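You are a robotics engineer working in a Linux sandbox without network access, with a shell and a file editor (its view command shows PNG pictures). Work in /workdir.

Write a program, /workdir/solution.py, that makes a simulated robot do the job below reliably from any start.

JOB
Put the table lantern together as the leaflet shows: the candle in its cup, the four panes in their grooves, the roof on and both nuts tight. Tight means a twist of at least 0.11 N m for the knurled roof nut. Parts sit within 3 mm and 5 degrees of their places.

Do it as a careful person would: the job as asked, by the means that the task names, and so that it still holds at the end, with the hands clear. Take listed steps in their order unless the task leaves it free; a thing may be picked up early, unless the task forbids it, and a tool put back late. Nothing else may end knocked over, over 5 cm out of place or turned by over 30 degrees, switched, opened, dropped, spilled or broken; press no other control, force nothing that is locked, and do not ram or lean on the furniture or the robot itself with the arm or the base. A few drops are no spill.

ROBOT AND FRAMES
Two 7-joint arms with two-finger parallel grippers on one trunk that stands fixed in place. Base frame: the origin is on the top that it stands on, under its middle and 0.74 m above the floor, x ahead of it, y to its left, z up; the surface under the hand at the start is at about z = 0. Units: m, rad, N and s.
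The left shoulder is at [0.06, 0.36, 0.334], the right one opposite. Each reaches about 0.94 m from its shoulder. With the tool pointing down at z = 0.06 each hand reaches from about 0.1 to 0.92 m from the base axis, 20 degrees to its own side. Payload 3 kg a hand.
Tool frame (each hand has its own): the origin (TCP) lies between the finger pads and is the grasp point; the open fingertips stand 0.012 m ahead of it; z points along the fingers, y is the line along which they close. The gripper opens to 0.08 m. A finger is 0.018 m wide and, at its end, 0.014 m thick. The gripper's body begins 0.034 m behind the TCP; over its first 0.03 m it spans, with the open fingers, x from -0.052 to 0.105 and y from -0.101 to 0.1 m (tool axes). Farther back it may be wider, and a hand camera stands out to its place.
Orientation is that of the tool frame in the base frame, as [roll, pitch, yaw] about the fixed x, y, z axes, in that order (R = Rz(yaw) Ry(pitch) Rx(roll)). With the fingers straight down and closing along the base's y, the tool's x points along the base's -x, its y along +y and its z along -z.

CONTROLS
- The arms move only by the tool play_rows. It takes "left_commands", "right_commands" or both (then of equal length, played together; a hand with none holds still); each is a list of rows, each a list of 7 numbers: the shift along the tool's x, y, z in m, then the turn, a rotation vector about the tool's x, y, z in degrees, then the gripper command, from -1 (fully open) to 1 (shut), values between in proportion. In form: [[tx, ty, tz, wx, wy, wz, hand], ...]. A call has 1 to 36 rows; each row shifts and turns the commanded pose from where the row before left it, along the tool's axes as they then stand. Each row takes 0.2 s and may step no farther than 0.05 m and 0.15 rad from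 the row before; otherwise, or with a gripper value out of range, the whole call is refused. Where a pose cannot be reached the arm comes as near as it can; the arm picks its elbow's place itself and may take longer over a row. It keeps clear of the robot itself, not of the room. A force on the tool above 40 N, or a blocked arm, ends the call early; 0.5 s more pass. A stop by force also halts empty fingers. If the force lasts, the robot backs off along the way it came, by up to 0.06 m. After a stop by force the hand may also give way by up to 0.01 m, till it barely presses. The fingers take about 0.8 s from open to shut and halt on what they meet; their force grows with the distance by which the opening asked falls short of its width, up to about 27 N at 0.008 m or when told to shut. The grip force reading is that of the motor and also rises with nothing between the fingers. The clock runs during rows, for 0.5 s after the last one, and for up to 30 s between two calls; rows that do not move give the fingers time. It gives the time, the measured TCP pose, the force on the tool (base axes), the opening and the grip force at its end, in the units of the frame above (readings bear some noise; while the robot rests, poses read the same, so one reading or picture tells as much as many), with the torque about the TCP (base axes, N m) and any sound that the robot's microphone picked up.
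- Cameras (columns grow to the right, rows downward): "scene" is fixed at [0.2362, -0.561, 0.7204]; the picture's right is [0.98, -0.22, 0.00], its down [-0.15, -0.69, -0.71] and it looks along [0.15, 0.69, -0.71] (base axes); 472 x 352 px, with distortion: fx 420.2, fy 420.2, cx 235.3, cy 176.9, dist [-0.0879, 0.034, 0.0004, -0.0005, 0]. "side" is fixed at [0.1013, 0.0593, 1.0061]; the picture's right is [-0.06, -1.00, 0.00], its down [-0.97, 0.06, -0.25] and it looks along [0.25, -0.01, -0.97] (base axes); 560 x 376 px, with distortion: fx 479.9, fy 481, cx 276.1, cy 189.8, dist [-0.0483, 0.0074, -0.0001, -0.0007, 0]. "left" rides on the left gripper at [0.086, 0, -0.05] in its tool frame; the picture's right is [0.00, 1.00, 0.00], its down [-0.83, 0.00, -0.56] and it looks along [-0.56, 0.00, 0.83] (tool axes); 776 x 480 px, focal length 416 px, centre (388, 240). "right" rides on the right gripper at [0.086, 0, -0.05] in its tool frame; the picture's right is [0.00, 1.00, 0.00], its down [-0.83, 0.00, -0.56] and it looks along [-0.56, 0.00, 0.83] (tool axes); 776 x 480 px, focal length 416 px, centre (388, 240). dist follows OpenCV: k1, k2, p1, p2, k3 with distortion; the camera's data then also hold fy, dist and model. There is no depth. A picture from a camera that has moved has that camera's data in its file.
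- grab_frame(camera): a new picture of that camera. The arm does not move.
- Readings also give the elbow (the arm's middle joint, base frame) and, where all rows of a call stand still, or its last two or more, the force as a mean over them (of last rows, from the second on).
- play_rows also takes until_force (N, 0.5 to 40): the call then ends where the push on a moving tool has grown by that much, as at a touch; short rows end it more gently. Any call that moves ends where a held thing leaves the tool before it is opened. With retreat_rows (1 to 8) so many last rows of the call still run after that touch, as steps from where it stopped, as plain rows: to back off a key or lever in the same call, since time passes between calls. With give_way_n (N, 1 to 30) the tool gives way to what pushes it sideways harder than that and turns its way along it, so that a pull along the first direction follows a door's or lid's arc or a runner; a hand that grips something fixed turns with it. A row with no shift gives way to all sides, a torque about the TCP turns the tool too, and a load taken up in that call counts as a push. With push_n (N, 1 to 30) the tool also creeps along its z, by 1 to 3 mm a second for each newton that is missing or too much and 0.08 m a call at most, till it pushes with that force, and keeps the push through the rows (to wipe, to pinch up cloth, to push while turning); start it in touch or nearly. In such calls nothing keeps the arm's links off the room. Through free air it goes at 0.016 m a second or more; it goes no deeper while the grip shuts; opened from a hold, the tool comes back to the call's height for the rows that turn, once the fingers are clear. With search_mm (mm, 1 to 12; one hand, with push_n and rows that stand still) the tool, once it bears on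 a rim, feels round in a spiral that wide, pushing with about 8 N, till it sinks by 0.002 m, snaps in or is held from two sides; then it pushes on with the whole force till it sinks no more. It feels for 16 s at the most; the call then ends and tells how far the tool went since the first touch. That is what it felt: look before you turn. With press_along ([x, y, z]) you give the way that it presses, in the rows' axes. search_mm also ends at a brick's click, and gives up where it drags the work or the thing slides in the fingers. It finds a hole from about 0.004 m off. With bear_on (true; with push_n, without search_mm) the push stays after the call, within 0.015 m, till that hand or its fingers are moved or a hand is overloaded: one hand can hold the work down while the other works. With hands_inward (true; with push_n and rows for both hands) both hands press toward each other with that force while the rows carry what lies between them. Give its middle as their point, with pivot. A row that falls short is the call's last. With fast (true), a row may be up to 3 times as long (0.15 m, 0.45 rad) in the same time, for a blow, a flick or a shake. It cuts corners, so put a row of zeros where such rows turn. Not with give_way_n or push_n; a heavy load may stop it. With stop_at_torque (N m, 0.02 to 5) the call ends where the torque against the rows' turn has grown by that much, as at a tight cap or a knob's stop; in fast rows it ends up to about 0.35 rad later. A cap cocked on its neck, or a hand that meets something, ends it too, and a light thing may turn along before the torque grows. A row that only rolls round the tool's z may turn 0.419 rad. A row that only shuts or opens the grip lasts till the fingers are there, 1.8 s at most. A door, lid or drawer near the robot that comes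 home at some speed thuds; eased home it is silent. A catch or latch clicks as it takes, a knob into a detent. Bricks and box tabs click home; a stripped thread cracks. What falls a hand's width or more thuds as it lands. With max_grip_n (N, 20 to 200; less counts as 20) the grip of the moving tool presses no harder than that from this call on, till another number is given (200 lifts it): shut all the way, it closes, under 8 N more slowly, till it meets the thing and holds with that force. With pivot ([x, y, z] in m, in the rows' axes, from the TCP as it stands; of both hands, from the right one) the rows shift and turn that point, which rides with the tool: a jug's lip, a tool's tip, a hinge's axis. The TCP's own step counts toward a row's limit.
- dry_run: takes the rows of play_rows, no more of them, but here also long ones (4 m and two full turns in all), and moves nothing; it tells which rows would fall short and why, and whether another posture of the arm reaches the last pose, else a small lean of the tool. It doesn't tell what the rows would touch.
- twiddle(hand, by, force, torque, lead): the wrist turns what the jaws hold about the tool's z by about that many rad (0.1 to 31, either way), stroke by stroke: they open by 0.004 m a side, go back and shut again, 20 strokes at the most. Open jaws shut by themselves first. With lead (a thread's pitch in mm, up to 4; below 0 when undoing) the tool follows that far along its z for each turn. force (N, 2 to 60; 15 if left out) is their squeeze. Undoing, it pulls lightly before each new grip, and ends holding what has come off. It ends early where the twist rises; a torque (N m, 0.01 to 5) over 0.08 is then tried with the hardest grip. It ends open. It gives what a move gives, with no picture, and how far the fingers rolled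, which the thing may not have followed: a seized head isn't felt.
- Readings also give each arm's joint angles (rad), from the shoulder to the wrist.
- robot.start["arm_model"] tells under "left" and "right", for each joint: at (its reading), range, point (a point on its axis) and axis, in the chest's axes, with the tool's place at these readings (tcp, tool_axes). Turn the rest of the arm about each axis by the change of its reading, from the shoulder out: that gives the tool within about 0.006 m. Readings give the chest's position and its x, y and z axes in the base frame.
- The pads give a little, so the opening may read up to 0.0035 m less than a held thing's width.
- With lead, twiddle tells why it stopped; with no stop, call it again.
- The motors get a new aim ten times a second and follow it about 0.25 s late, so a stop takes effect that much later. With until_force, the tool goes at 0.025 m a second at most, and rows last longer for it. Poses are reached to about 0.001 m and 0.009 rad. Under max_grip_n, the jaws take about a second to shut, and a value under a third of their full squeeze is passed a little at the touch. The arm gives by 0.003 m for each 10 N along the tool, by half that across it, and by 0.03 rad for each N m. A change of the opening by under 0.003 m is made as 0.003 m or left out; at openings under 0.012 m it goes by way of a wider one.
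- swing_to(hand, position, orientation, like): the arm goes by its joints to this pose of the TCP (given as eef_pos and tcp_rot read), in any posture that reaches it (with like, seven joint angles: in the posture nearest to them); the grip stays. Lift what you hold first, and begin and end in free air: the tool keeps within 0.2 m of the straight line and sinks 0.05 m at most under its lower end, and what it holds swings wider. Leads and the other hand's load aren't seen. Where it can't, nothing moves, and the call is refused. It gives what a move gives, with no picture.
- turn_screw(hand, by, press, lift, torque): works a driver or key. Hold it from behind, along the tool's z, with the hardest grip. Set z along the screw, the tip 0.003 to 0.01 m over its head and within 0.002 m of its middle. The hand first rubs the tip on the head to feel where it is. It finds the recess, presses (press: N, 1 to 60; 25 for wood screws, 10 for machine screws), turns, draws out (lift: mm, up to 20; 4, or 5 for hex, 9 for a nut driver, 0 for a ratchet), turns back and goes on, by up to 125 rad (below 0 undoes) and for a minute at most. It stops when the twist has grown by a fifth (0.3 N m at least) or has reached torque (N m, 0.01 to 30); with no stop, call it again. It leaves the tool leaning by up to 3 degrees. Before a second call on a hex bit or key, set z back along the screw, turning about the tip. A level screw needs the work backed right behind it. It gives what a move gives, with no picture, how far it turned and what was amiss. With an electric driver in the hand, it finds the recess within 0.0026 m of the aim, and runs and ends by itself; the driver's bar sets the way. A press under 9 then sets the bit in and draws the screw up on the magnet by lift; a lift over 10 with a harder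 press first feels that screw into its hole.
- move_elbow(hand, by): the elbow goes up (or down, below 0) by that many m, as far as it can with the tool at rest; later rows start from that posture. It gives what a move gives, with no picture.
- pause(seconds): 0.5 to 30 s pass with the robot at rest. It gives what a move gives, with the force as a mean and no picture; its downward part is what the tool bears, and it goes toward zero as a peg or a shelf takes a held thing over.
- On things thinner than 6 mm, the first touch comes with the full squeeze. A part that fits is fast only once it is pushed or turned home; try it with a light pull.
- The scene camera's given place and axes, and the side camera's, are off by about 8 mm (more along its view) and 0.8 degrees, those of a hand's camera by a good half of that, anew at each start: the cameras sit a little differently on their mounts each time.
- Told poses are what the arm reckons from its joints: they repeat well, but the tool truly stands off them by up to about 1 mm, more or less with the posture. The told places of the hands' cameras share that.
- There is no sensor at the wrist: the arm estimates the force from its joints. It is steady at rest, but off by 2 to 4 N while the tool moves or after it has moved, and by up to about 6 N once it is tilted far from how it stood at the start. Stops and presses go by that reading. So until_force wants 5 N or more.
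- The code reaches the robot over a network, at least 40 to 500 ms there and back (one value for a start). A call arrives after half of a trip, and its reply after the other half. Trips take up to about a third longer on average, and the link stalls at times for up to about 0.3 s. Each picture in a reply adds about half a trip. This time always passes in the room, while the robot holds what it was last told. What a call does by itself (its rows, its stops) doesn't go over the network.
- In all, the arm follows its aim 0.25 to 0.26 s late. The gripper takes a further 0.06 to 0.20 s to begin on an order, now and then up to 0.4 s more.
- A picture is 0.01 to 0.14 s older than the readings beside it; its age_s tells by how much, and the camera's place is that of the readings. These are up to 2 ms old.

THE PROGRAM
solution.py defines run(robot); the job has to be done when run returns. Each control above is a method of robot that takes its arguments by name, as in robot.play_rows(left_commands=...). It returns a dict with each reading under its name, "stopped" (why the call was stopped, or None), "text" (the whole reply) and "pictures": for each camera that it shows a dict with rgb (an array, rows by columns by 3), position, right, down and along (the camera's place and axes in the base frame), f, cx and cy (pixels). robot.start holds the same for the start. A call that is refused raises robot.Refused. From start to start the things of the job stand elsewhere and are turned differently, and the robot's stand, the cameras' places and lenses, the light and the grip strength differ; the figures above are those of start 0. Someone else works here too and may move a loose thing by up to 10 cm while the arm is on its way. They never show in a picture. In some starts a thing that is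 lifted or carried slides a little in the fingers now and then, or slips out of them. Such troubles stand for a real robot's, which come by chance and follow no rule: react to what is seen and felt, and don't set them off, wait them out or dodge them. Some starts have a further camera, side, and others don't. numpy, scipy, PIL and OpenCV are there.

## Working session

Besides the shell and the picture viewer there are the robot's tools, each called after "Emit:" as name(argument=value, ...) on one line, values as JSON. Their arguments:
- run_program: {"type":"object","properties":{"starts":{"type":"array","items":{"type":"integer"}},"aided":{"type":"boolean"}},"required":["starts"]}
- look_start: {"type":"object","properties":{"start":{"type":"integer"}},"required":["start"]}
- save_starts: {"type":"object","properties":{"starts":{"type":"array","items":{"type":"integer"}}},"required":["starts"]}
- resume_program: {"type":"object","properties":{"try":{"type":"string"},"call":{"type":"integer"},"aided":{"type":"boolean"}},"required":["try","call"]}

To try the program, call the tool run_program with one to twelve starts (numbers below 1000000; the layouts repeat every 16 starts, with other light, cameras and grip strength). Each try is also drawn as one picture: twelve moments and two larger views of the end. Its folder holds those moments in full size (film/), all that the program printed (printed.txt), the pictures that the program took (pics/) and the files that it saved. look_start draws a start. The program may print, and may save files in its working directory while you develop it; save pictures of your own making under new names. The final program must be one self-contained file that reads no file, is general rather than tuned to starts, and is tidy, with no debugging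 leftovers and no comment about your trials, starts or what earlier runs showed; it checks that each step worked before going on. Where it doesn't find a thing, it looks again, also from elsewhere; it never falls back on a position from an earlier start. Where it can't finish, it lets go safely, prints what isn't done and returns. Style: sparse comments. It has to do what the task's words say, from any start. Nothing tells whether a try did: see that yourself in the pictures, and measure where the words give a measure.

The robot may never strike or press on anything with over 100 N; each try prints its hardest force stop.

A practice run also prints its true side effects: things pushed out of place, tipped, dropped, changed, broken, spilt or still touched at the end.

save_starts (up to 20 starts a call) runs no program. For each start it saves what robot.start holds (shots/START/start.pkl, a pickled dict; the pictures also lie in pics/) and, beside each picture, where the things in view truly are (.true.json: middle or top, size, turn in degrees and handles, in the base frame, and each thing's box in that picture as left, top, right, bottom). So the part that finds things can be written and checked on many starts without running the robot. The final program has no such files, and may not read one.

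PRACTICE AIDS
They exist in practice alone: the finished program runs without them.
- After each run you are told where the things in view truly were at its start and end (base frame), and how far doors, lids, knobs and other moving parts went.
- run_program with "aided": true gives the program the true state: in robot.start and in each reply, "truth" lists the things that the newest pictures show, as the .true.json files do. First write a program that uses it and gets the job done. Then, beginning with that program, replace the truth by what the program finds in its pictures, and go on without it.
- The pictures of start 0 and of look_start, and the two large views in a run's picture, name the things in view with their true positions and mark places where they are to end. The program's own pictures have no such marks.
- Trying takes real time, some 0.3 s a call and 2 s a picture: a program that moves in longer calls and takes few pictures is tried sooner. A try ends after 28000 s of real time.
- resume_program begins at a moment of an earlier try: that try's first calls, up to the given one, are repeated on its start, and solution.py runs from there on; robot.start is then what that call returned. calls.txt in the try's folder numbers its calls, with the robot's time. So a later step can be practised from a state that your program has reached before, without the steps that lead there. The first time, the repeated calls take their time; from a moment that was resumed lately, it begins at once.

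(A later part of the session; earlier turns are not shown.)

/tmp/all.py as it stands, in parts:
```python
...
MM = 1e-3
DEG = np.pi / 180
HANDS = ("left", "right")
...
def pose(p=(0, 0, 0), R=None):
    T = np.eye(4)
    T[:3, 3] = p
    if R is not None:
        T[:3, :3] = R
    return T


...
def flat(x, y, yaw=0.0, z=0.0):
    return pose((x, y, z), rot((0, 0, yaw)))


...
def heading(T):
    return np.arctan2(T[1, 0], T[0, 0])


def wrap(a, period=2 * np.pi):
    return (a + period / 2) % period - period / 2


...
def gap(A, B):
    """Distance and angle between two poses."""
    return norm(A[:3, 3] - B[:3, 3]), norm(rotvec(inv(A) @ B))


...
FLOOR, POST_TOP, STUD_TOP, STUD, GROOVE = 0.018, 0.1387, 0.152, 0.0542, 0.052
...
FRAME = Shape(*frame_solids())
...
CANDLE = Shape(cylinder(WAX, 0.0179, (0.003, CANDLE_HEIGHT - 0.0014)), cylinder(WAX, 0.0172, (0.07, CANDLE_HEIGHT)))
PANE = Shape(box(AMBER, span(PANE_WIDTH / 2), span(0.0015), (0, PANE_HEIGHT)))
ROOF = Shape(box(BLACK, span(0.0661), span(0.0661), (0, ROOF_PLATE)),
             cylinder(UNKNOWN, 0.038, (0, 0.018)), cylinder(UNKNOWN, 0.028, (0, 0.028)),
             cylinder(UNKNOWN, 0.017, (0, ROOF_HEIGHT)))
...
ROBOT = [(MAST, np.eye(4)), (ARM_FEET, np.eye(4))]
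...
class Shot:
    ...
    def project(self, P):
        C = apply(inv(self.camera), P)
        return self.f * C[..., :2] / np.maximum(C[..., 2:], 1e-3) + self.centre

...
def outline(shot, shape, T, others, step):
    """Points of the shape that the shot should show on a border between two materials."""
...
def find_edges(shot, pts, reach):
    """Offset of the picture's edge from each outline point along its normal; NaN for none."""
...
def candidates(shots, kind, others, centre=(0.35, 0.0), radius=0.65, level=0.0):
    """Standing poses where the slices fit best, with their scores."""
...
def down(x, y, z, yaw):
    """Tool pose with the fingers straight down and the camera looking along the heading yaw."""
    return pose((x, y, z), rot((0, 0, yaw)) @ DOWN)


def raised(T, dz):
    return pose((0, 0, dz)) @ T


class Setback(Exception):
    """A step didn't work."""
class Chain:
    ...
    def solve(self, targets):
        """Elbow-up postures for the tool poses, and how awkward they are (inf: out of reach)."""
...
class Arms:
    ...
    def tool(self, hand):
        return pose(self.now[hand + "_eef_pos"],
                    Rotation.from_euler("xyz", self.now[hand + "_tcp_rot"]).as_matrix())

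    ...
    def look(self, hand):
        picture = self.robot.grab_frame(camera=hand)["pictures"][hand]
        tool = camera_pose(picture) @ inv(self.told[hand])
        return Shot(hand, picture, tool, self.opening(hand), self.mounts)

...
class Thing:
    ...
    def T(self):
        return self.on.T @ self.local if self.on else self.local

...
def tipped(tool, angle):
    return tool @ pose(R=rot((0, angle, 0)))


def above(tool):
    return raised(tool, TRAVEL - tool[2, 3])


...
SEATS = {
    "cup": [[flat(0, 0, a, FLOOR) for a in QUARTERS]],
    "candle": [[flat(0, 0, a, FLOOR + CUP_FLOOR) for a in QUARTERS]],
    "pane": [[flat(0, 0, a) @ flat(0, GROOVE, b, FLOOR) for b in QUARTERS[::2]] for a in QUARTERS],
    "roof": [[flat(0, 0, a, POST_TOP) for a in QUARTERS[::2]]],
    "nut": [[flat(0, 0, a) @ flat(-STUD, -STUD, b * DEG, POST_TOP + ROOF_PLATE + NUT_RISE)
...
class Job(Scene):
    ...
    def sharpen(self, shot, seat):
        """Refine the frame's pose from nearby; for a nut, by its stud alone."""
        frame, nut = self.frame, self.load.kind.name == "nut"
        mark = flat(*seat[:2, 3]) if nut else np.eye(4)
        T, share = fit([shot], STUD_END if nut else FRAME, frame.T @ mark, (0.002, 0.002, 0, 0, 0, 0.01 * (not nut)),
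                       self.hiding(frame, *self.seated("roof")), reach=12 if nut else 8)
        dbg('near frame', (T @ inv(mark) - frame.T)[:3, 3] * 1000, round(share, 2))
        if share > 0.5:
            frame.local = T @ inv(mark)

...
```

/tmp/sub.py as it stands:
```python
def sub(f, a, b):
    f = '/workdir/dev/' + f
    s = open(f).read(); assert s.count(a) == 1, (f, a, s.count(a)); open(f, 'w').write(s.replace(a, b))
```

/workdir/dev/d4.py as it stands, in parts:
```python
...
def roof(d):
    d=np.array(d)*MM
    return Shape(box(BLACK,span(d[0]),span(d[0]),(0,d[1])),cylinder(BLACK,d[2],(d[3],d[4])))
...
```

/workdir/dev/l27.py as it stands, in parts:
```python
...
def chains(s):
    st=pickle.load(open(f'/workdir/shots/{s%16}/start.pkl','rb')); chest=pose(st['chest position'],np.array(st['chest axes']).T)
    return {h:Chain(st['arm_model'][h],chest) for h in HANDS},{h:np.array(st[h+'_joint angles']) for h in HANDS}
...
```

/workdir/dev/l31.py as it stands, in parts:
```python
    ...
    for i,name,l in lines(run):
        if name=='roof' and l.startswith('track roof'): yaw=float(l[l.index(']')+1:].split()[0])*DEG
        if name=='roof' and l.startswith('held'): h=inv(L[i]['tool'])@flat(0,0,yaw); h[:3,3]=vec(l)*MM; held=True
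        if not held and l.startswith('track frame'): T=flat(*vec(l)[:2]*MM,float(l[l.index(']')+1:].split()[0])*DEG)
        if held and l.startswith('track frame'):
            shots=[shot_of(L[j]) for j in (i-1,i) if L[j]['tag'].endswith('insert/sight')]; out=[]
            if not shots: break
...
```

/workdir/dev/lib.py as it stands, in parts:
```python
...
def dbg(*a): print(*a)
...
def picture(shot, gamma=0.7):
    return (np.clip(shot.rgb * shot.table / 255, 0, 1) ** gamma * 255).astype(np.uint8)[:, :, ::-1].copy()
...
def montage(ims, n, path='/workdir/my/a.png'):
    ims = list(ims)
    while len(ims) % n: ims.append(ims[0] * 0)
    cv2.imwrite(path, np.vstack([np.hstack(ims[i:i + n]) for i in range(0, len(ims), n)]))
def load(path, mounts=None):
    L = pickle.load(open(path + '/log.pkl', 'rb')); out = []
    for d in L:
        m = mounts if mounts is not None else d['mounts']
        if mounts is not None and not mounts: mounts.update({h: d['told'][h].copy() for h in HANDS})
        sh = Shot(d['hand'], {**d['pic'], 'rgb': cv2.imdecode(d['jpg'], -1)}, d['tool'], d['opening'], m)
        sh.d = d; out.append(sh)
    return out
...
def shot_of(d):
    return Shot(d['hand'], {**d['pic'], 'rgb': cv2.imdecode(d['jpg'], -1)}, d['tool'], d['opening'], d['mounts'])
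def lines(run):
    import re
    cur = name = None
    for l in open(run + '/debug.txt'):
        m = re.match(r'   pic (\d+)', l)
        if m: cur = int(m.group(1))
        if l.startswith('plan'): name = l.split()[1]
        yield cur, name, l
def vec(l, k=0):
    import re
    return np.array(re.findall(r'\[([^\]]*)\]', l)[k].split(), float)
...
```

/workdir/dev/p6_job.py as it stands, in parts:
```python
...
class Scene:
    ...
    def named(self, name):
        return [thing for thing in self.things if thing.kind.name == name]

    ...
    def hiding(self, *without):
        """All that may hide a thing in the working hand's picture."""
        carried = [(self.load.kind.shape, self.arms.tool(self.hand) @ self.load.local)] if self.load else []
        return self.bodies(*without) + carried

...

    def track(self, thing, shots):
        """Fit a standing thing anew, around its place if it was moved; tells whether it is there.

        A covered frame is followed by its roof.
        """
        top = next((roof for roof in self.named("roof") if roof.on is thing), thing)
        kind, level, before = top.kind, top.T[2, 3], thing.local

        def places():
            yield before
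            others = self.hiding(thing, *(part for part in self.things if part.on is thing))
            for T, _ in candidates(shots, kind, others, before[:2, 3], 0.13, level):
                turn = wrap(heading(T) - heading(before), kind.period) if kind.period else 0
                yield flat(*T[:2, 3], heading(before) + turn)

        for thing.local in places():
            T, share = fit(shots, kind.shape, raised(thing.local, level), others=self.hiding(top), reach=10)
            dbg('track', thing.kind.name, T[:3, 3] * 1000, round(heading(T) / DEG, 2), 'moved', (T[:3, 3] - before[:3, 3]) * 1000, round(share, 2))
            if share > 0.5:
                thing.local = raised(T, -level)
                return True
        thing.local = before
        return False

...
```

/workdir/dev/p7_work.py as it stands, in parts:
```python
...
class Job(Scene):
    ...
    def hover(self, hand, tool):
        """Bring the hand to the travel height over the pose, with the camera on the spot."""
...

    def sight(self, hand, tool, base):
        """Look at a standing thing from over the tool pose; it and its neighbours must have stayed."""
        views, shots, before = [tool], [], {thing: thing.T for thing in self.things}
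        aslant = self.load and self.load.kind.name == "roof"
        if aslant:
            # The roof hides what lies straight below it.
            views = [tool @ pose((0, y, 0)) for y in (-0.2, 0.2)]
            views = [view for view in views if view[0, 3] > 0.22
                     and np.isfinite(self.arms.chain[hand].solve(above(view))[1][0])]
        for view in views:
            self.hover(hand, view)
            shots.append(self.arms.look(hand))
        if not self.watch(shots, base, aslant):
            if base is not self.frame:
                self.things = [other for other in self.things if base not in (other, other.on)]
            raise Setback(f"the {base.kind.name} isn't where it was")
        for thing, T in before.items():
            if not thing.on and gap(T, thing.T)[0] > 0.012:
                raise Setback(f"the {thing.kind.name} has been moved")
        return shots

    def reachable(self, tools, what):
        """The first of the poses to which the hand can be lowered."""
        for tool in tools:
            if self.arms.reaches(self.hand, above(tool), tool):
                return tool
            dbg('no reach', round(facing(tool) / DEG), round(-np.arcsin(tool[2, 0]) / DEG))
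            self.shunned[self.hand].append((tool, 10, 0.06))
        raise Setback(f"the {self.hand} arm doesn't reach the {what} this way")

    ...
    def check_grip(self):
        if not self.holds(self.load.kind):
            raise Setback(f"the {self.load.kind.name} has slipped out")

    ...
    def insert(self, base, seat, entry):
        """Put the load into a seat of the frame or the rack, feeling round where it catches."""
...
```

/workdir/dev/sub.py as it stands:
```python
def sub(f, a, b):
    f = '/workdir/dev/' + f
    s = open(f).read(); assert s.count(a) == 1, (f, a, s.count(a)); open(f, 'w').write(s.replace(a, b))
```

Emit:
run_program(starts=[48,49,50,51,52,53,54,55,56,57,58,59], aided=true)

```text
start 48: the program ran to its end; ended at 1045 s after 554 calls; force stops 0; side effects: none; picture: runs/038_start48/film.png
truly, at the start (base frame, m): candle cup middle [0.334, 0.145, 0.013], turned -138.0 degrees; lantern candle middle [0.454, 0.104, 0.039], turned 139.0 degrees; amber pane middle [0.341, -0.192, 0.065], turned -88.0 degrees; amber pane middle [0.38, -0.19, 0.065], turned -88.0 degrees; amber pane middle [0.42, -0.188, 0.065], turned -88.0 degrees; amber pane middle [0.464, -0.186, 0.065], turned -88.0 degrees; lantern roof middle [0.329, 0.342, 0.029], turned -148.0 degrees; knurled roof nut middle [0.212, 0.108, 0.007], turned -120.0 degrees; knurled roof nut middle [0.351, 0.067, 0.007], turned 14.0 degrees; leaflet middle [0.631, 0.049, 0.133], turned -84.0 degrees; pane rack middle [0.402, -0.189, 0.013], turned -88.0 degrees; lantern frame middle [0.345, -0.032, 0.076], turned -85.0 degrees; ashtray middle [0.687, 0.501, 0.018], turned -85.0 degrees
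truly, at the end (base frame, m): candle cup middle [0.345, -0.033, 0.031], turned -83.0 degrees; lantern candle middle [0.345, -0.033, 0.061], turned 44.0 degrees; amber pane middle [0.35, -0.084, 0.078], turned 5.0 degrees; amber pane middle [0.339, 0.02, 0.078], turned -175.0 degrees; amber pane middle [0.397, -0.028, 0.078], turned -85.0 degrees; amber pane middle [0.293, -0.037, 0.078], turned -85.0 degrees; lantern roof middle [0.345, -0.033, 0.167], turned 95.0 degrees; knurled roof nut middle [0.286, 0.017, 0.148], turned -27.0 degrees; knurled roof nut middle [0.403, -0.081, 0.148], turned -120.0 degrees
the right arm stopped: stopped in row 4 (right hand): the held thing left the tool; the commanded pose is now the measured one
The lantern is assembled.

start 49: the program ran to its end; ended at 984 s after 629 calls; force stops 0; side effects: none; picture: runs/038_start49/film.png
truly, at the start (base frame, m): candle cup middle [0.298, 0.099, 0.013], turned 33.0 degrees; lantern candle middle [0.09, -0.139, 0.039], turned 46.0 degrees; amber pane middle [0.242, -0.338, 0.065], turned -104.0 degrees; amber pane middle [0.281, -0.348, 0.065], turned -104.0 degrees; amber pane middle [0.32, -0.358, 0.065], turned -104.0 degrees; amber pane middle [0.362, -0.369, 0.065], turned -104.0 degrees; lantern roof middle [0.118, 0.176, 0.029], turned 113.0 degrees; knurled roof nut middle [0.41, 0.243, 0.007], turned -173.0 degrees; knurled roof nut middle [0.226, -0.229, 0.007], turned -59.0 degrees; leaflet middle [0.648, -0.132, 0.133], turned -69.0 degrees; pane rack middle [0.302, -0.353, 0.013], turned -104.0 degrees; lantern frame middle [0.335, -0.163, 0.076], turned -86.0 degrees
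truly, at the end (base frame, m): candle cup middle [0.335, -0.163, 0.031], turned -23.0 degrees; lantern candle middle [0.336, -0.163, 0.061], turned 5.0 degrees; amber pane middle [0.387, -0.159, 0.078], turned -86.0 degrees; amber pane middle [0.331, -0.111, 0.078], turned 4.0 degrees; amber pane middle [0.283, -0.167, 0.078], turned -86.0 degrees; amber pane middle [0.339, -0.215, 0.078], turned 4.0 degrees; lantern roof middle [0.335, -0.162, 0.167], turned -86.0 degrees; knurled roof nut middle [0.393, -0.213, 0.148], turned -122.0 degrees; knurled roof nut middle [0.278, -0.113, 0.148], turned -15.0 degrees
the right arm stopped: stopped (right hand): the held thing left the tool; the commanded pose is now the measured one
the roof has been moved
the right arm stopped: stopped (right hand): the held thing left the tool; the commanded pose is now the measured one
the roof has been moved
the nut isn't under the hand
the nut has been moved
The lantern is assembled.

start 50: the program ran to its end; ended at 910 s after 571 calls; force stops 0; side effects: none; picture: runs/038_start50/film.png
truly, at the start (base frame, m): candle cup middle [0.388, -0.184, 0.013], turned 62.0 degrees; lantern candle middle [0.215, 0.141, 0.039], turned 120.0 degrees; amber pane middle [0.203, -0.315, 0.065], turned -105.0 degrees; amber pane middle [0.242, -0.326, 0.065], turned -105.0 degrees; amber pane middle [0.281, -0.337, 0.065], turned -105.0 degrees; amber pane middle [0.323, -0.348, 0.065], turned -105.0 degrees; lantern roof middle [0.392, 0.211, 0.029], turned -129.0 degrees; knurled roof nut middle [0.14, 0.009, 0.007], turned -73.0 degrees; knurled roof nut middle [0.088, -0.016, 0.007], turned -19.0 degrees; pane rack middle [0.263, -0.332, 0.013], turned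 -105.0 degrees; leaflet middle [0.633, -0.094, 0.133], turned -88.0 degrees; lantern frame middle [0.308, -0.074, 0.076], turned -85.0 degrees
truly, at the end (base frame, m): candle cup middle [0.308, -0.073, 0.031], turned -165.0 degrees; lantern candle middle [0.308, -0.073, 0.061], turned 145.0 degrees; amber pane middle [0.312, -0.126, 0.078], turned -176.0 degrees; amber pane middle [0.304, -0.022, 0.078], turned -176.0 degrees; amber pane middle [0.36, -0.07, 0.078], turned -86.0 degrees; amber pane middle [0.256, -0.077, 0.078], turned -86.0 degrees; lantern roof middle [0.309, -0.074, 0.167], turned 94.0 degrees; knurled roof nut middle [0.25, -0.024, 0.148], turned -27.0 degrees; knurled roof nut middle [0.366, -0.123, 0.148], turned -22.0 degrees
the pane has slid in the fingers
the left arm stopped: stopped in row 3 (left hand): the held thing left the tool; the commanded pose is now the measured one
The lantern is assembled.

start 51: the program ran to its end; ended at 979 s after 565 calls; force stops 0; side effects: none; picture: runs/038_start51/film.png
truly, at the start (base frame, m): candle cup middle [0.126, -0.213, 0.013], turned -58.0 degrees; lantern candle middle [0.486, -0.224, 0.039], turned 113.0 degrees; amber pane middle [0.314, -0.348, 0.065], turned -104.0 degrees; amber pane middle [0.353, -0.358, 0.065], turned -104.0 degrees; amber pane middle [0.392, -0.367, 0.065], turned -104.0 degrees; amber pane middle [0.434, -0.377, 0.065], turned -104.0 degrees; lantern roof middle [0.333, 0.009, 0.029], turned 24.0 degrees; knurled roof nut middle [0.22, 0.086, 0.007], turned -132.0 degrees; knurled roof nut middle [0.382, 0.206, 0.007], turned -171.0 degrees; leaflet middle [0.664, -0.195, 0.133], turned -99.0 degrees; pane rack middle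 [0.374, -0.363, 0.013], turned -104.0 degrees; lantern frame middle [0.306, -0.175, 0.076], turned -96.0 degrees
truly, at the end (base frame, m): candle cup middle [0.305, -0.175, 0.031], turned -151.0 degrees; lantern candle middle [0.306, -0.175, 0.061], turned 167.0 degrees; amber pane middle [0.301, -0.227, 0.078], turned -6.0 degrees; amber pane middle [0.254, -0.171, 0.078], turned -96.0 degrees; amber pane middle [0.311, -0.124, 0.078], turned -6.0 degrees; amber pane middle [0.357, -0.181, 0.078], turned -96.0 degrees; lantern roof middle [0.304, -0.175, 0.167], turned -96.0 degrees; knurled roof nut middle [0.257, -0.116, 0.148], turned -148.0 degrees; knurled roof nut middle [0.354, -0.234, 0.148], turned 121.0 degrees
The lantern is assembled.

start 52: the program ran to its end; ended at 878 s after 539 calls; force stops 0; side effects: none; picture: runs/038_start52/film.png
truly, at the start (base frame, m): candle cup middle [0.207, -0.309, 0.013], turned 100.0 degrees; lantern candle middle [0.181, -0.023, 0.039], turned 131.0 degrees; amber pane middle [0.358, -0.367, 0.065], turned -88.0 degrees; amber pane middle [0.398, -0.365, 0.065], turned -88.0 degrees; amber pane middle [0.438, -0.364, 0.065], turned -88.0 degrees; amber pane middle [0.481, -0.362, 0.065], turned -88.0 degrees; lantern roof middle [0.451, -0.025, 0.029], turned -59.0 degrees; knurled roof nut middle [0.261, -0.069, 0.007], turned 10.0 degrees; knurled roof nut middle [0.34, 0.092, 0.007], turned 79.0 degrees; leaflet middle [0.69, -0.189, 0.133], turned -98.0 degrees; pane rack middle [0.419, -0.365, 0.013], turned -88.0 degrees; lantern frame middle [0.325, -0.188, 0.076], turned -95.0 degrees; ashtray middle [0.757, 0.276, 0.018], turned -95.0 degrees
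truly, at the end (base frame, m): candle cup middle [0.326, -0.189, 0.031], turned 115.0 degrees; lantern candle middle [0.326, -0.189, 0.061], turned 151.0 degrees; amber pane middle [0.274, -0.183, 0.078], turned 85.0 degrees; amber pane middle [0.321, -0.24, 0.078], turned -5.0 degrees; amber pane middle [0.33, -0.137, 0.078], turned -5.0 degrees; amber pane middle [0.378, -0.193, 0.078], turned -95.0 degrees; lantern roof middle [0.326, -0.189, 0.167], turned -95.0 degrees; knurled roof nut middle [0.243, 0.078, 0.01], turned -145.0 degrees; knurled roof nut middle [0.375, -0.247, 0.148], turned 87.0 degrees
the left arm stopped: fell short
the left arm stopped: stopped in row 5 (left hand): the held thing left the tool; the commanded pose is now the measured one
the nut has been moved
the left arm stopped: stopped in row 6 (left hand): the held thing left the tool; the commanded pose is now the measured one
the nut has been moved
the jaws missed the nut
the nut isn't under the hand
the nut isn't under the hand
the nut isn't in its seat
Giving up: the nut isn't in its seat.
Not done: nut (1 of 2).

start 53: the program ran to its end; ended at 1017 s after 543 calls; force stops 0; side effects: none; picture: runs/038_start53/film.png
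truly, at the start (base frame, m): candle cup middle [0.138, 0.074, 0.013], turned 56.0 degrees; lantern candle middle [0.495, 0.037, 0.039], turned -14.0 degrees; amber pane middle [0.145, -0.146, 0.065], turned -101.0 degrees; amber pane middle [0.184, -0.154, 0.065], turned -101.0 degrees; amber pane middle [0.223, -0.161, 0.065], turned -101.0 degrees; amber pane middle [0.266, -0.169, 0.065], turned -101.0 degrees; lantern roof middle [0.464, 0.203, 0.029], turned 2.0 degrees; knurled roof nut middle [0.154, 0.133, 0.007], turned -108.0 degrees; knurled roof nut middle [0.247, 0.32, 0.007], turned 19.0 degrees; leaflet middle [0.697, 0.07, 0.133], turned -90.0 degrees; lantern frame middle [0.331, 0.055, 0.076], turned -90.0 degrees; ashtray middle [0.724, 0.552, 0.018], turned -90.0 degrees
truly, at the end (base frame, m): candle cup middle [0.33, 0.055, 0.031], turned -95.0 degrees; lantern candle middle [0.331, 0.055, 0.061], turned -34.0 degrees; amber pane middle [0.383, 0.054, 0.078], turned -91.0 degrees; amber pane middle [0.331, 0.107, 0.078], turned 179.0 degrees; amber pane middle [0.33, 0.003, 0.078], turned -1.0 degrees; amber pane middle [0.278, 0.056, 0.078], turned -91.0 degrees; lantern roof middle [0.331, 0.054, 0.167], turned -91.0 degrees; knurled roof nut middle [0.277, 0.11, 0.148], turned -159.0 degrees; knurled roof nut middle [0.384, 0.0, 0.148], turned -25.0 degrees
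The lantern is assembled.

start 54: the program ran to its end; ended at 990 s after 560 calls; force stops 0; side effects: none; picture: runs/038_start54/film.png
truly, at the start (base frame, m): candle cup middle [0.189, -0.193, 0.013], turned 85.0 degrees; lantern candle middle [0.23, 0.161, 0.039], turned 171.0 degrees; amber pane middle [0.416, -0.368, 0.065], turned -58.0 degrees; amber pane middle [0.45, -0.348, 0.065], turned -58.0 degrees; amber pane middle [0.484, -0.327, 0.065], turned -58.0 degrees; amber pane middle [0.521, -0.304, 0.065], turned -58.0 degrees; lantern roof middle [0.431, 0.028, 0.029], turned 117.0 degrees; knurled roof nut middle [0.289, 0.204, 0.007], turned -83.0 degrees; knurled roof nut middle [0.394, 0.232, 0.007], turned 175.0 degrees; leaflet middle [0.667, -0.075, 0.133], turned -80.0 degrees; pane rack middle [0.469, -0.336, 0.013], turned -58.0 degrees; lantern frame middle [0.337, -0.165, 0.076], turned -83.0 degrees; ashtray middle [0.664, 0.378, 0.018], turned -83.0 degrees
truly, at the end (base frame, m): candle cup middle [0.338, -0.165, 0.031], turned 82.0 degrees; lantern candle middle [0.338, -0.165, 0.061], turned -87.0 degrees; amber pane middle [0.285, -0.172, 0.078], turned 97.0 degrees; amber pane middle [0.331, -0.113, 0.078], turned 7.0 degrees; amber pane middle [0.389, -0.158, 0.078], turned -83.0 degrees; amber pane middle [0.344, -0.216, 0.078], turned -173.0 degrees; lantern roof middle [0.337, -0.166, 0.167], turned 97.0 degrees; knurled roof nut middle [0.397, -0.212, 0.148], turned -66.0 degrees; knurled roof nut middle [0.277, -0.118, 0.148], turned 106.0 degrees
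the nut isn't under the hand
the nut has been moved
The lantern is assembled.

start 55: the program ran to its end; ended at 1001 s after 748 calls; force stops 0; side effects: none; picture: runs/038_start55/film.png
truly, at the start (base frame, m): candle cup middle [0.109, -0.003, 0.013], turned -60.0 degrees; lantern candle middle [0.097, 0.2, 0.039], turned 174.0 degrees; amber pane middle [0.309, -0.211, 0.065], turned -83.0 degrees; amber pane middle [0.349, -0.206, 0.065], turned -83.0 degrees; amber pane middle [0.388, -0.2, 0.065], turned -83.0 degrees; amber pane middle [0.432, -0.195, 0.065], turned -83.0 degrees; lantern roof middle [0.322, 0.176, 0.029], turned -72.0 degrees; knurled roof nut middle [0.396, -0.03, 0.007], turned -31.0 degrees; knurled roof nut middle [0.164, 0.169, 0.007], turned -152.0 degrees; leaflet middle [0.617, -0.051, 0.133], turned -81.0 degrees; pane rack middle [0.37, -0.203, 0.013], turned -83.0 degrees; lantern frame middle [0.289, -0.065, 0.076], turned -84.0 degrees; ashtray middle [0.628, 0.471, 0.018], turned -84.0 degrees
truly, at the end (base frame, m): candle cup middle [0.289, -0.065, 0.031], turned 36.0 degrees; lantern candle middle [0.29, -0.065, 0.061], turned 0.0 degrees; amber pane middle [0.294, -0.116, 0.078], turned 6.0 degrees; amber pane middle [0.341, -0.06, 0.078], turned 96.0 degrees; amber pane middle [0.238, -0.07, 0.078], turned -84.0 degrees; amber pane middle [0.283, -0.013, 0.078], turned 6.0 degrees; lantern roof middle [0.288, -0.064, 0.167], turned -84.0 degrees; knurled roof nut middle [0.348, -0.113, 0.148], turned -89.0 degrees; knurled roof nut middle [0.087, 0.246, 0.007], turned 136.0 degrees
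the left arm stopped: fell short
the left arm stopped: stopped in row 3 (left hand): the held thing left the tool; the commanded pose is now the measured one
the roof isn't under the hand
the roof has been moved
the right arm stopped: stopped in row 7 (right hand): the held thing left the tool; the commanded pose is now the measured one
the right arm stopped: stopped (right hand): the held thing left the tool; the commanded pose is now the measured one
the nut isn't where it was
the right arm doesn't reach the nut this way
the right arm doesn't reach the nut this way
the left arm doesn't reach the nut this way
the right arm stopped: fell short
the right arm stopped: fell short
the right arm doesn't reach the nut this way
Giving up: the right arm doesn't reach the nut this way.
Not done: nut (1 of 2).

start 56: the program ran to its end; ended at 875 s after 571 calls; force stops 0; side effects: none; picture: runs/038_start56/film.png
truly, at the start (base frame, m): candle cup middle [0.393, 0.065, 0.013], turned 112.0 degrees; lantern candle middle [0.383, 0.187, 0.039], turned 58.0 degrees; amber pane middle [0.205, -0.307, 0.065], turned -106.0 degrees; amber pane middle [0.243, -0.318, 0.065], turned -106.0 degrees; amber pane middle [0.282, -0.329, 0.065], turned -106.0 degrees; amber pane middle [0.324, -0.341, 0.065], turned -106.0 degrees; lantern roof middle [0.259, 0.128, 0.029], turned -83.0 degrees; knurled roof nut middle [0.099, 0.107, 0.007], turned -94.0 degrees; knurled roof nut middle [0.238, 0.319, 0.007], turned -159.0 degrees; leaflet middle [0.656, -0.01, 0.133], turned -98.0 degrees; pane rack middle [0.264, -0.324, 0.013], turned -106.0 degrees; lantern frame middle [0.336, -0.098, 0.076], turned -85.0 degrees; ashtray middle [0.68, 0.435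, 0.018], turned -85.0 degrees
truly, at the end (base frame, m): candle cup middle [0.336, -0.098, 0.031], turned 172.0 degrees; lantern candle middle [0.337, -0.099, 0.061], turned -82.0 degrees; amber pane middle [0.341, -0.15, 0.078], turned -175.0 degrees; amber pane middle [0.332, -0.046, 0.078], turned -175.0 degrees; amber pane middle [0.388, -0.094, 0.078], turned -85.0 degrees; amber pane middle [0.284, -0.102, 0.078], turned -85.0 degrees; lantern roof middle [0.336, -0.097, 0.167], turned -85.0 degrees; knurled roof nut middle [0.394, -0.147, 0.148], turned -83.0 degrees; knurled roof nut middle [0.278, -0.049, 0.148], turned -43.0 degrees
The lantern is assembled.

start 57: the program ran to its end; ended at 1211 s after 644 calls; force stops 0; side effects: none; picture: runs/038_start57/film.png
truly, at the start (base frame, m): candle cup middle [0.488, 0.061, 0.013], turned 53.0 degrees; lantern candle middle [0.216, -0.005, 0.039], turned 106.0 degrees; amber pane middle [0.217, -0.204, 0.065], turned -119.0 degrees; amber pane middle [0.252, -0.223, 0.065], turned -119.0 degrees; amber pane middle [0.287, -0.242, 0.065], turned -119.0 degrees; amber pane middle [0.325, -0.264, 0.065], turned -119.0 degrees; lantern roof middle [0.388, 0.283, 0.029], turned -1.0 degrees; knurled roof nut middle [0.193, 0.133, 0.007], turned -38.0 degrees; knurled roof nut middle [0.237, 0.336, 0.007], turned -27.0 degrees; leaflet middle [0.663, 0.133, 0.133], turned -78.0 degrees; ashtray middle [0.669, 0.554, 0.018], turned -83.0 degrees; pane rack middle [0.271, -0.234, 0.013], turned -119.0 degrees; lantern frame middle [0.341, 0.012, 0.076], turned -83.0 degrees; reserved sign middle [0.787, -0.439, 0.025], turned -83.0 degrees
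truly, at the end (base frame, m): candle cup middle [0.341, 0.012, 0.031], turned -144.0 degrees; lantern candle middle [0.342, 0.012, 0.061], turned -167.0 degrees; amber pane middle [0.393, 0.018, 0.078], turned -83.0 degrees; amber pane middle [0.335, 0.063, 0.078], turned 7.0 degrees; amber pane middle [0.347, -0.039, 0.078], turned 7.0 degrees; amber pane middle [0.29, 0.005, 0.078], turned -83.0 degrees; lantern roof middle [0.341, 0.011, 0.167], turned 97.0 degrees; knurled roof nut middle [0.401, -0.036, 0.148], turned 77.0 degrees; knurled roof nut middle [0.281, 0.059, 0.148], turned 170.0 degrees
the right arm stopped: stopped in row 4 (right hand): the held thing left the tool; the commanded pose is now the measured one
the pane has slid in the fingers
the frame isn't where it was
the frame isn't where it was
the frame isn't where it was
the frame isn't where it was
The lantern is assembled.

start 58: the program ran to its end; ended at 1052 s after 554 calls; force stops 0; side effects: none; picture: runs/038_start58/film.png
truly, at the start (base frame, m): candle cup middle [0.109, 0.015, 0.013], turned -33.0 degrees; lantern candle middle [0.144, -0.227, 0.039], turned 35.0 degrees; amber pane middle [0.235, -0.297, 0.065], turned -109.0 degrees; amber pane middle [0.273, -0.31, 0.065], turned -109.0 degrees; amber pane middle [0.31, -0.323, 0.065], turned -109.0 degrees; amber pane middle [0.351, -0.337, 0.065], turned -109.0 degrees; lantern roof middle [0.273, 0.13, 0.029], turned -88.0 degrees; knurled roof nut middle [0.366, -0.035, 0.007], turned -56.0 degrees; knurled roof nut middle [0.17, -0.062, 0.007], turned -162.0 degrees; leaflet middle [0.562, -0.054, 0.133], turned -103.0 degrees; pane rack middle [0.293, -0.317, 0.013], turned -109.0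 degrees; reserved sign middle [0.672, -0.613, 0.025], turned -88.0 degrees; lantern frame middle [0.264, -0.128, 0.076], turned -88.0 degrees
truly, at the end (base frame, m): candle cup middle [0.264, -0.127, 0.031], turned 108.0 degrees; lantern candle middle [0.263, -0.127, 0.061], turned 36.0 degrees; amber pane middle [0.262, -0.075, 0.078], turned -178.0 degrees; amber pane middle [0.316, -0.126, 0.078], turned -88.0 degrees; amber pane middle [0.265, -0.18, 0.078], turned 2.0 degrees; amber pane middle [0.212, -0.13, 0.078], turned -88.0 degrees; lantern roof middle [0.263, -0.128, 0.167], turned 92.0 degrees; knurled roof nut middle [0.208, -0.075, 0.148], turned -24.0 degrees; knurled roof nut middle [0.32, -0.179, 0.148], turned 14.0 degrees
The lantern is assembled.

start 59: the program ran to its end; ended at 956 s after 543 calls; force stops 0; side effects: none; picture: runs/038_start59/film.png
truly, at the start (base frame, m): candle cup middle [0.454, -0.128, 0.013], turned -65.0 degrees; lantern candle middle [0.382, 0.01, 0.039], turned -87.0 degrees; amber pane middle [0.359, -0.377, 0.065], turned -34.0 degrees; amber pane middle [0.381, -0.343, 0.065], turned -34.0 degrees; amber pane middle [0.404, -0.31, 0.065], turned -34.0 degrees; amber pane middle [0.428, -0.274, 0.065], turned -34.0 degrees; lantern roof middle [0.211, 0.228, 0.029], turned -168.0 degrees; knurled roof nut middle [-0.006, 0.078, 0.007], turned -55.0 degrees; knurled roof nut middle [0.162, 0.055, 0.007], turned -36.0 degrees; leaflet middle [0.589, 0.055, 0.133], turned -55.0 degrees; pane rack middle [0.393, -0.325, 0.013], turned -34.0 degrees; lantern frame middle [0.298, -0.105, 0.076], turned -50.0 degrees
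truly, at the end (base frame, m): candle cup middle [0.298, -0.104, 0.031], turned -50.0 degrees; lantern candle middle [0.298, -0.104, 0.061], turned 13.0 degrees; amber pane middle [0.332, -0.144, 0.078], turned 41.0 degrees; amber pane middle [0.259, -0.139, 0.078], turned 131.0 degrees; amber pane middle [0.264, -0.065, 0.078], turned -139.0 degrees; amber pane middle [0.338, -0.07, 0.078], turned -49.0 degrees; lantern roof middle [0.298, -0.104, 0.167], turned -49.0 degrees; knurled roof nut middle [0.222, -0.099, 0.148], turned -34.0 degrees; knurled roof nut middle [0.375, -0.11, 0.148], turned 110.0 degrees
the left arm stopped: fell short
The lantern is assembled.
```

```bash
cd /workdir; cat > dev/slips.sh <<'EOF'
for r in "$@"; do awk -v r=$r '/^plan/{p=$2} /^held/{h=prev; sub(/\] .*/,"",h); hh=$0} /^ +\[.*held thing left/{print r, p, "gripped", h, hh; print "   ", prev; print "   ", $0} /^ +\[/{prev=$0}' $r/debug.txt; done | sed 's/ q \[[^]]*\]//; s/ r \[[^]]*\]//; s/ M \[[^]]*\]//; s/ F \[[^]]*\]//; s/  */ /g; s/stopped.*//; s/play_rows//; s/runs.//' | cut -c1-130
EOF
sh dev/slips.sh runs/038_*; python3 dev/sum.py runs/038_start{52,55,57} | grep -v '^pane\|^cup\|^candle' | sed 's/: stopped.\{10,30\}the held thing left[^>]*/ SLIP/g; s/xxxx*/xx+/g' | cut -c1-300
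```

```text
038_start48 nut gripped [229 469.8 held [ 0.32 0. 15.3 ]
 [229 469.8]  right p [212.8 106.9 15.3] open 0.0193 22.9 
 [230 471.8]  right p [212.9 107.2 44.4] open 0.0 15.9 
038_start49 roof gripped [224 385.1 held [ 0.46 0. 47. ]
 [227 389.3]  right p [118.9 176.6 320.1] open 0.0333 29.6 
 [228 391.0] swing_to right p [310.8 109.1 321.7] open 0.0 23.3 
038_start49 roof gripped [246 423.3 held [ 0.28 0. 47.3 ]
 [249 427.6]  right p [314.3 118.3 320.6] open 0.0332 29.7 
 [250 429.6] swing_to right p [347.4 98.4 321.9] open 0.0 23.5 
038_start50 nut gripped [247 429.5 held [ 0.05 0. 15.9 ]
 [248 430.9]  left p [138.8 8.8 45.7] open 0.0191 31.9 
 [250 432.2]  left p [139.3 9.4 124.9] open 0.0 23.9 
038_start52 nut gripped [456 732.4 held [ 0.86 0. 17.42]
 [457 733.8]  left p [259.6 -68.1 47.2] open 0.0188 30.7 
 [459 735.4]  left p [259.3 -68. 160.1] open 0.0 23.3 
038_start52 nut gripped [474 763.5 held [ 1.29 0. 16.73]
 [475 764.7]  left p [217.8 -88.1 46.2] open 0.0185 31.1 
 [477 766.6]  left p [218.5 -87.8 194.3] open 0.0 24.2 
038_start55 roof gripped [290 467.4 held [ 0.44 0. 47.9 ]
 [291 468.9]  left p [321.3 176.5 78. ] open 0.0332 23.0 
 [293 470.5]  left p [321.2 177. 142.5] open 0.0 17.5 
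038_start55 roof gripped [323 546.4 held [-0.13 0. 47.6 ]
 [324 547.8]  right p [359. 249.7 77.6] open 0.0334 23.3 
 [326 550.2]  right p [359.6 249.7 258.4] open 0.0 17.9 
038_start55 nut gripped [373 635.1 held [-0.51 0. 15.7 ]
 [376 639.3]  right p [164. 168.7 320.4] open 0.0186 22.9 
 [377 641.4] swing_to right p [185.7 135.6 324.5] open 0.0 16.6 
038_start57 cup gripped [47 103.9 held [ 0.01 0. 24.7 ]
 [47 103.9]  right p [488.2 60.8 24.7] open 0.0435 28.7 
 [48 105.7]  right p [488.4 60.5 54.8] open 0.0199 0.1 
== runs/038_start52
 cal 0.93 cal 0.93 lea rac roo can cup nut nut
roof l 0.0 f-104 L0:
roof l 0.0 f-104 L0: n(-0.3,0.1;0.82) nf(0.0,0.0;0.0) sh(0.1,0.1,0.2) v0.97
nut l 1.45 f135 L0: n(0.3,-0.2;0.9) nf(-0.2,1.7;0.92) sh(0.0,0.0,0.9) v0.89 n(-1.1,1.8;0.92) tw25(0.23,0.6)
nut l 4.75 f-35 L10: n(-1.2,-0.0;1.0) <SETBACK the left arm stopped SLIP>
nut l 3.92 f-35 L10: tr-nut0.0 <SETBACK the nut has been moved>
nut l 3.31 f-75 L10: n(-0.9,0.3;1.0) <SETBACK the left arm stopped SLIP>
nut l 3.28 f-75 L10: tr-nut0.0 tr-nut0.62 <SETBACK the nut has been moved>
nut l 1.5 f175 L0: n(-3.5,0.3;0.46) <SETBACK the jaws missed the nut>
nut l 2.14 f135 L0: tr-nut0.57 n(-0.1,0.1;0.28) <SETBACK the nut isn't under the hand>
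nut l 2.12 f-50 L0: tr-nut0.6 n(0.7,-0.2;0.24) <SETBACK the nut isn't under the hand>
nut l 2.51 f-150 L0: n(-2.9,-0.7;0.57) SLID[-0. -0. -5.] [-0. 0. 0.] nf(-0.6,0.7;1.0) SLID[0. -0. -7.] [-0. 0. -0.] sh(0.3,-0.3,-3.1) v0.0 <SETBACK the nut isn't in its seat> <GAVE UP the nut isn't in its seat>
== runs/038_start55
 cal 0.88 cal 0.93 lea rac roo can cup nut nut
roof l 0.96 f58 L0:
roof l 0.97 f58 L0: n(0.4,-0.2;1.0) <SETBACK the left arm stopped SLIP>
roof l 0.95 f58 L0: n(12.0,3.9;0.11) <SETBACK the roof isn't under the hand>
roof l 0.86 f-40 L0: tr-roof0.11 <SETBACK the roof has been moved>
roof r 1.0 f110 L0: n(0.3,-0.3;0.99) <SETBACK the right arm stopped SLIP>
roof r 0.19 f110 L0: n(0.3,-0.3;1.0) nf(-1.6,-0.7;1.0) sh(0.1,0.3,13.7) SLID[2.56 -0.2 -1.51] [-0.22 -2.74 0.3] nf(0.7,0.0;0.79) sh(0.2,0.6,-0.1) v1.0
nut r 1.58 f170 L0: n(1.2,-0.3;0.95) <SETBACK the right arm stopped SLIP>
nut r 2.61 f-178 L0: tr-nut0.0 <SETBACK the nut isn't where it was>
nut l 5.88 f-175 L10: n(0.7,0.7;0.96) nf(1.6,-0.7;0.96) SLID[0. 0. -2.5] [-0. -0. 0.] sh(0.1,0.1,0.4) v0.98 n(1.3,-0.1;0.94) tw25(0.18,0.6) nut
nut r 14.49 f100 L0:xx+ <SETBACK the right arm doesn't reach the nut this way>
nut r 17.5 f100 L25:xx+ <SETBACK the right arm doesn't reach the nut this way>
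nut l 18.72 f95 L10:xx+ <SETBACK the left arm doesn't reach the nut this way>
nut r 19.15 f65 L0: <SETBACK the right arm stopped: fell short>
nut r 18.95 f-105 L-10: <SETBACK the right arm stopped: fell short>
nut r 19.4 f-20 L-20:xx+ <SETBACK the right arm doesn't reach the nut this way> <GAVE UP the right arm doesn't reach the nut this way>
== runs/038_start57
 cal 0.95 cal 0.98 lea rac roo can cup nut nut
roof l 0.54 f49 L0:
roof l 0.55 f49 L0: n(-0.4,-0.4;0.57) tr-frame0.48 tr-frame0.11 tr-frame0.01 tr-frame0.02 tr-frame0.04 <SETBACK the frame isn't where it was> tr-frame0.5 tr-frame0.11 tr-frame0.04 tr-frame0.02 <SETBACK the frame isn't where it was> <set down [400. 240. 0.]> sh(-0.0,0.3,1.3)
roof l 0.26 f50 L0: n(-0.1,-0.2;0.77) tr-frame0.49 tr-frame0.12 tr-frame0.01 tr-frame0.02 <SETBACK the frame isn't where it was> tr-frame0.49 tr-frame0.04 tr-frame0.04 tr-frame0.01 <SETBACK the frame isn't where it was> <set down [400. 240. 0.]> sh(0.0,-0.7,2.3)
roof l 0.26 f50 L0: n(-0.0,-0.1;0.55) nf(0.0,0.0;0.0) SLID[2.97 -2.73 -2.48] [-2.45 -3.11 -4.55] sh(0.0,-0.2,-0.1) v0.95
nut r 2.38 f-20 L0: n(-0.3,-0.1;0.96) nf(-0.1,1.2;1.0) sh(0.1,-0.6,0.6) v0.85 n(-0.4,1.0;0.9) tw25(0.22,0.6)
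nut r 1.71 f135 L0: n(-0.0,-0.7;0.9) nf(-0.1,0.2;1.0) sh(0.1,0.0,0.3) v0.88 n(0.8,-0.1;0.88) tw26(0.21,0.6)
```

```bash
cd /workdir/dev; cat > v13.py <<'EOF'
from lib import *
ims=[]
def draw(sh,T,h):
    im=picture(sh); B=[(PANE,T@s[0]) for s in SEATS['pane']]+[(CANDLE,T@SEATS['candle'][0][0]),(ROOF,sh.tool@h)]+ROBOT
    pts=outline(sh,FRAME,T,B,5); off=find_edges(sh,pts,4)
    for uv,o in zip(pts['uv'],off): cv2.circle(im,tuple(uv.round().astype(int)),1,(0,0,255) if np.isnan(o) else (0,255,0) if abs(o)<1.3 else (255,255,0),-1)
    print(len(off),np.isfinite(off).mean()); ims.append(im[:300])
for run in sys.argv[1:]:
    L=pickle.load(open(run+'/log.pkl','rb')); held=False; first=True
    for i,name,l in lines(run):
        if name=='roof' and l.startswith('track roof'): yaw=float(l[l.index(']')+1:].split()[0])*DEG
        if name=='roof' and l.startswith('held'): h=inv(L[i]['tool'])@flat(0,0,yaw); h[:3,3]=vec(l)*MM; held=True
        if not held and l.startswith('track frame'): T=flat(*vec(l)[:2]*MM,float(l[l.index(']')+1:].split()[0])*DEG)
        if held and first and l.startswith('track frame') and name=='roof':
            first=False
            for j in (i-1,i):
                if L[j]['tag'].endswith('insert/sight'): draw(shot_of(L[j]),T,h)
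        if name=='roof' and l.startswith('near frame') and float(l.split()[-1])<0.1: draw(shot_of(L[i]),T,h)
montage(ims[:4],2)
EOF
python3 -W ignore v13.py ../runs/038_start57 ../runs/038_start52
```

```text
82 1.0
166 0.9939759036144579
0 nan
0 nan
```

View /workdir/my/a.png

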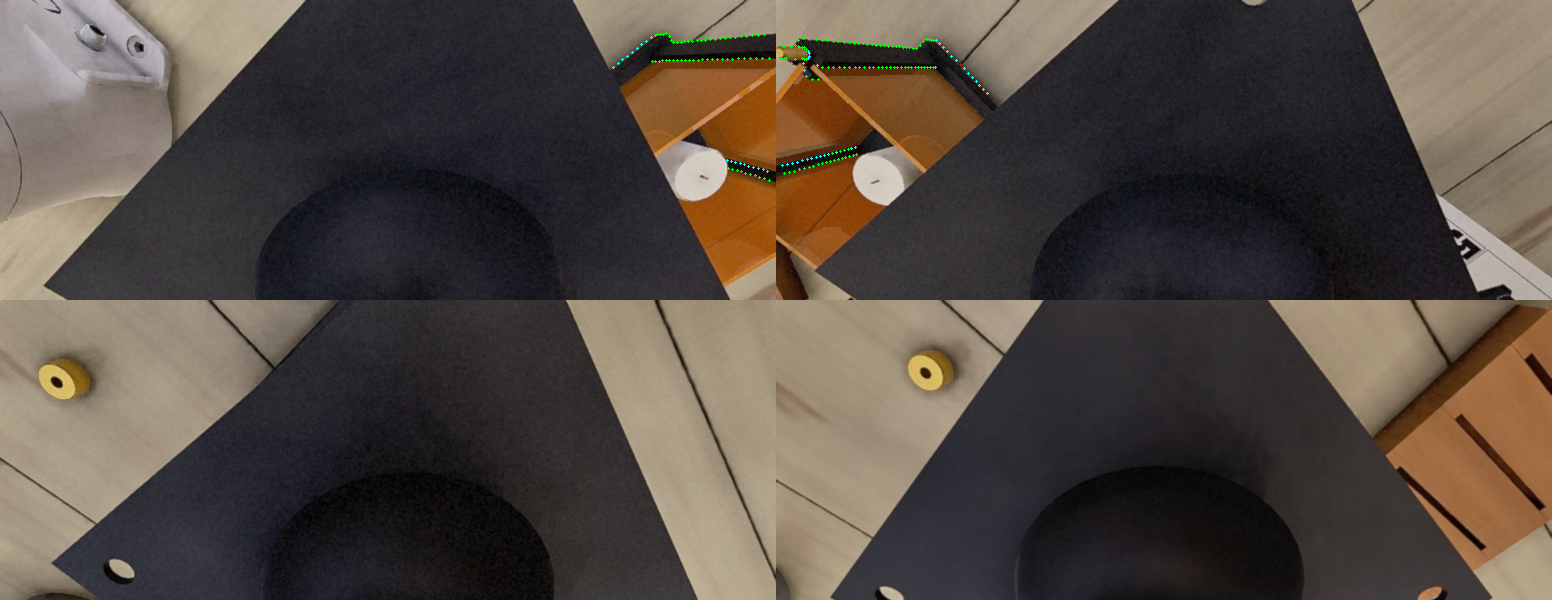

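```bash
cd /workdir/dev; python3 - <<'EOF'
from sub import sub
s=open('p6_job.py').read()
a=s.index('    def track(')
open('p6_job.py','w').write(s[:a]+'''    def track(self, thing, shot):
        """Fit a thing on the table anew, around its place if it was moved; tells whether it is there.

        A covered frame is followed by its roof.
        """
        top = next((roof for roof in self.named("roof") if roof.on is thing), thing)
        kind, level, before = top.kind, POST_TOP * (top is not thing), thing.local

        def places():
            yield before
            others = self.hiding(thing, *(part for part in self.things if part.on is thing))
            for T, _ in candidates([shot], kind, others, before[:2, 3], 0.13, level):
                turn = wrap(heading(T) - heading(before), kind.period) if kind.period else 0
                yield flat(*T[:2, 3], heading(before) + turn)

        for thing.local in places():
            T, share = resting([shot], kind, raised(thing.local, level), self.hiding(top), reach=10)
            dbg('track', thing.kind.name, T[:3, 3] * 1000, round(heading(T) / DEG, 2), 'moved', (T[:3, 3] - before[:3, 3]) * 1000, round(share, 2))
            if share > 0.5:
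                thing.local = raised(T, -level)
                return True
        thing.local = before
        return False

    def agreement(self, thing, shot):
        """The share of the thing's outline near which the shot shows an edge; 1 where it is out of view."""
        offsets = find_edges(shot, outline(shot, *thing.body, self.hiding(thing), 3), 4)
        return np.isfinite(offsets).mean() if len(offsets) > 25 else 1

    def watch(self, target, glimpse):
        """Look at the target and bring it and its neighbours up to date; they must have stayed.

        What shows only in a glimpse is fitted anew only where it has clearly moved.
        """
        shot, before = self.arms.look(self.hand), {thing: thing.T for thing in self.things if not thing.on}
        if not (glimpse and self.agreement(target, shot) > 0.75 or self.track(target, shot)):
            if target is not self.frame:
                self.things = [thing for thing in self.things if target not in (thing, thing.on)]
            raise Setback(f"the {target.kind.name} isn't where it was")
        for thing, T in before.items():
            if thing is not target and gap(T, target.T)[0] < 0.25 and self.agreement(thing, shot) < 0.3:
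                self.track(thing, shot)
            if np.greater(gap(T, thing.T), (0.012, 0.5)).any():
                raise Setback(f"the {thing.kind.name} has moved")
        return shot
''')
s=open('p7_work.py').read()
a=s.index('    def sight('); b=s.index('    def reachable(')
open('p7_work.py','w').write(s[:a]+'''    def sight(self, hand, tool, base):
        """Look at a thing from over the tool pose, or from both sides where the roof would hide it."""
        views, shots = [tool], []
        aslant = self.load and self.load.kind.name == "roof"
        if aslant:
            views = [tool @ pose((0, y, 0)) for y in (-0.2, 0.2)]
            views = [view for view in views if view[0, 3] > 0.22
                     and np.isfinite(self.arms.chain[hand].solve(above(view))[1][0])]
        for view in views:
            self.hover(hand, view)
            if self.load:
                self.check_grip()
            shots.append(self.watch(base, aslant))
        return shots

'''+s[b:])
EOF
cat > l32.py <<'EOF'
# reach with a lean of 45 degrees
from l27 import *
C,_=chains(0)
for lean,z in ((45,0.02),(-45,0.06)):
  for x,y in ((0.2,0),(0.2,0.2),(0.35,0),(0.35,0.3),(0.5,0.1)):
    T=[tipped(down(x,y,z,a*DEG),lean*DEG) for a in range(0,360,30)]
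    c=[np.maximum(C[h].solve(T)[1],C[h].solve([above(t) for t in T])[1]) for h in HANDS]
    print(lean,x,y,np.min(c,0).round(1))
EOF
python3 l32.py
python3 - <<'EOF'
import sys; sys.path.insert(0,'/workdir/dev')
from lib import *
run='/workdir/runs/038_start52'; L=pickle.load(open(run+'/log.pkl','rb')); ims=[]
for i,name,l in lines(run):
    if l.startswith(('track nut','near nut','track candle','near candle')):
        sh=shot_of(L[i]); n=l.split()[1]
        for t in L[i]['truth']:
            if t['name'].endswith(n) and (t['tilt']>45 or n=='candle'):
                uv=sh.project(np.array(t['centre'])+(0,0,0.039*(n=='candle'))); k=1.5 if l.startswith('near') else 4
                ims.append(cv2.resize(cv2.getRectSubPix(picture(sh),(int(180/k),)*2,tuple(uv)),(180,180),interpolation=cv2.INTER_CUBIC)); print(i,l.split()[0],t['centre'],t['yaw'],t['tilt'],end='; ')
montage(ims,5)
EOF
```

```text
45 0.2 0 [0.3 0.1 0.  0.  0.1 0.5 1.2 0.5 0.1 0.  0.  0.1]
45 0.2 0.2 [0.2 0.1 0.3 0.3 0.1 0.2 0.6 1.6 0.8 0.3 0.1 0.1]
45 0.35 0 [0.1 0.  0.  0.1 0.2 0.7 1.7 0.7 0.2 0.1 0.  0. ]
45 0.35 0.3 [0.  0.1 0.4 1.1 2.8 0.5 0.5 0.6 0.6 0.5 0.1 0. ]
45 0.5 0.1 [0.  0.2 0.5 0.6 0.2 0.5 0.8 1.2 0.5 0.2 0.  0. ]
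-45 0.2 0 [1.6 2.5 inf 0.1 0.  0.1 0.3 0.1 0.  0.1 inf 2.5]
-45 0.2 0.2 [inf inf inf 0.6 0.1 0.2 0.2 0.1 0.3 0.4 inf inf]
-45 0.35 0 [2.4 3.5 5.  1.1 0.  0.  0.1 0.  0.  1.1 5.  3.5]
-45 0.35 0.3 [1.2 0.6 0.4 0.4 0.6 0.1 0.  0.1 0.4 1.2 2.8 inf]
-45 0.5 0.1 [3.3 1.2 1.2 1.3 0.5 0.  0.  0.2 0.5 1.2 2.6 inf]
21 track [0.181, -0.023, 0.039] 131.0 0; 22 near [0.181, -0.023, 0.039] 131.0 0; 82 track [0.134, -0.016, 0.01] 105.0 90; 82 track [0.134, -0.016, 0.01] 105.0 90; 84 track [0.134, -0.016, 0.01] 105.0 90; 85 near [0.134, -0.016, 0.01] 105.0 90; 87 track [0.134, -0.016, 0.01] 105.0 90; 88 near [0.134, -0.016, 0.01] 105.0 90; 90 track [0.134, -0.016, 0.01] 105.0 90; 91 near [0.134, -0.016, 0.01] 105.0 90; 93 track [0.134, -0.016, 0.01] 105.0 90; 94 near [0.134, -0.016, 0.01] 105.0 90; 
```

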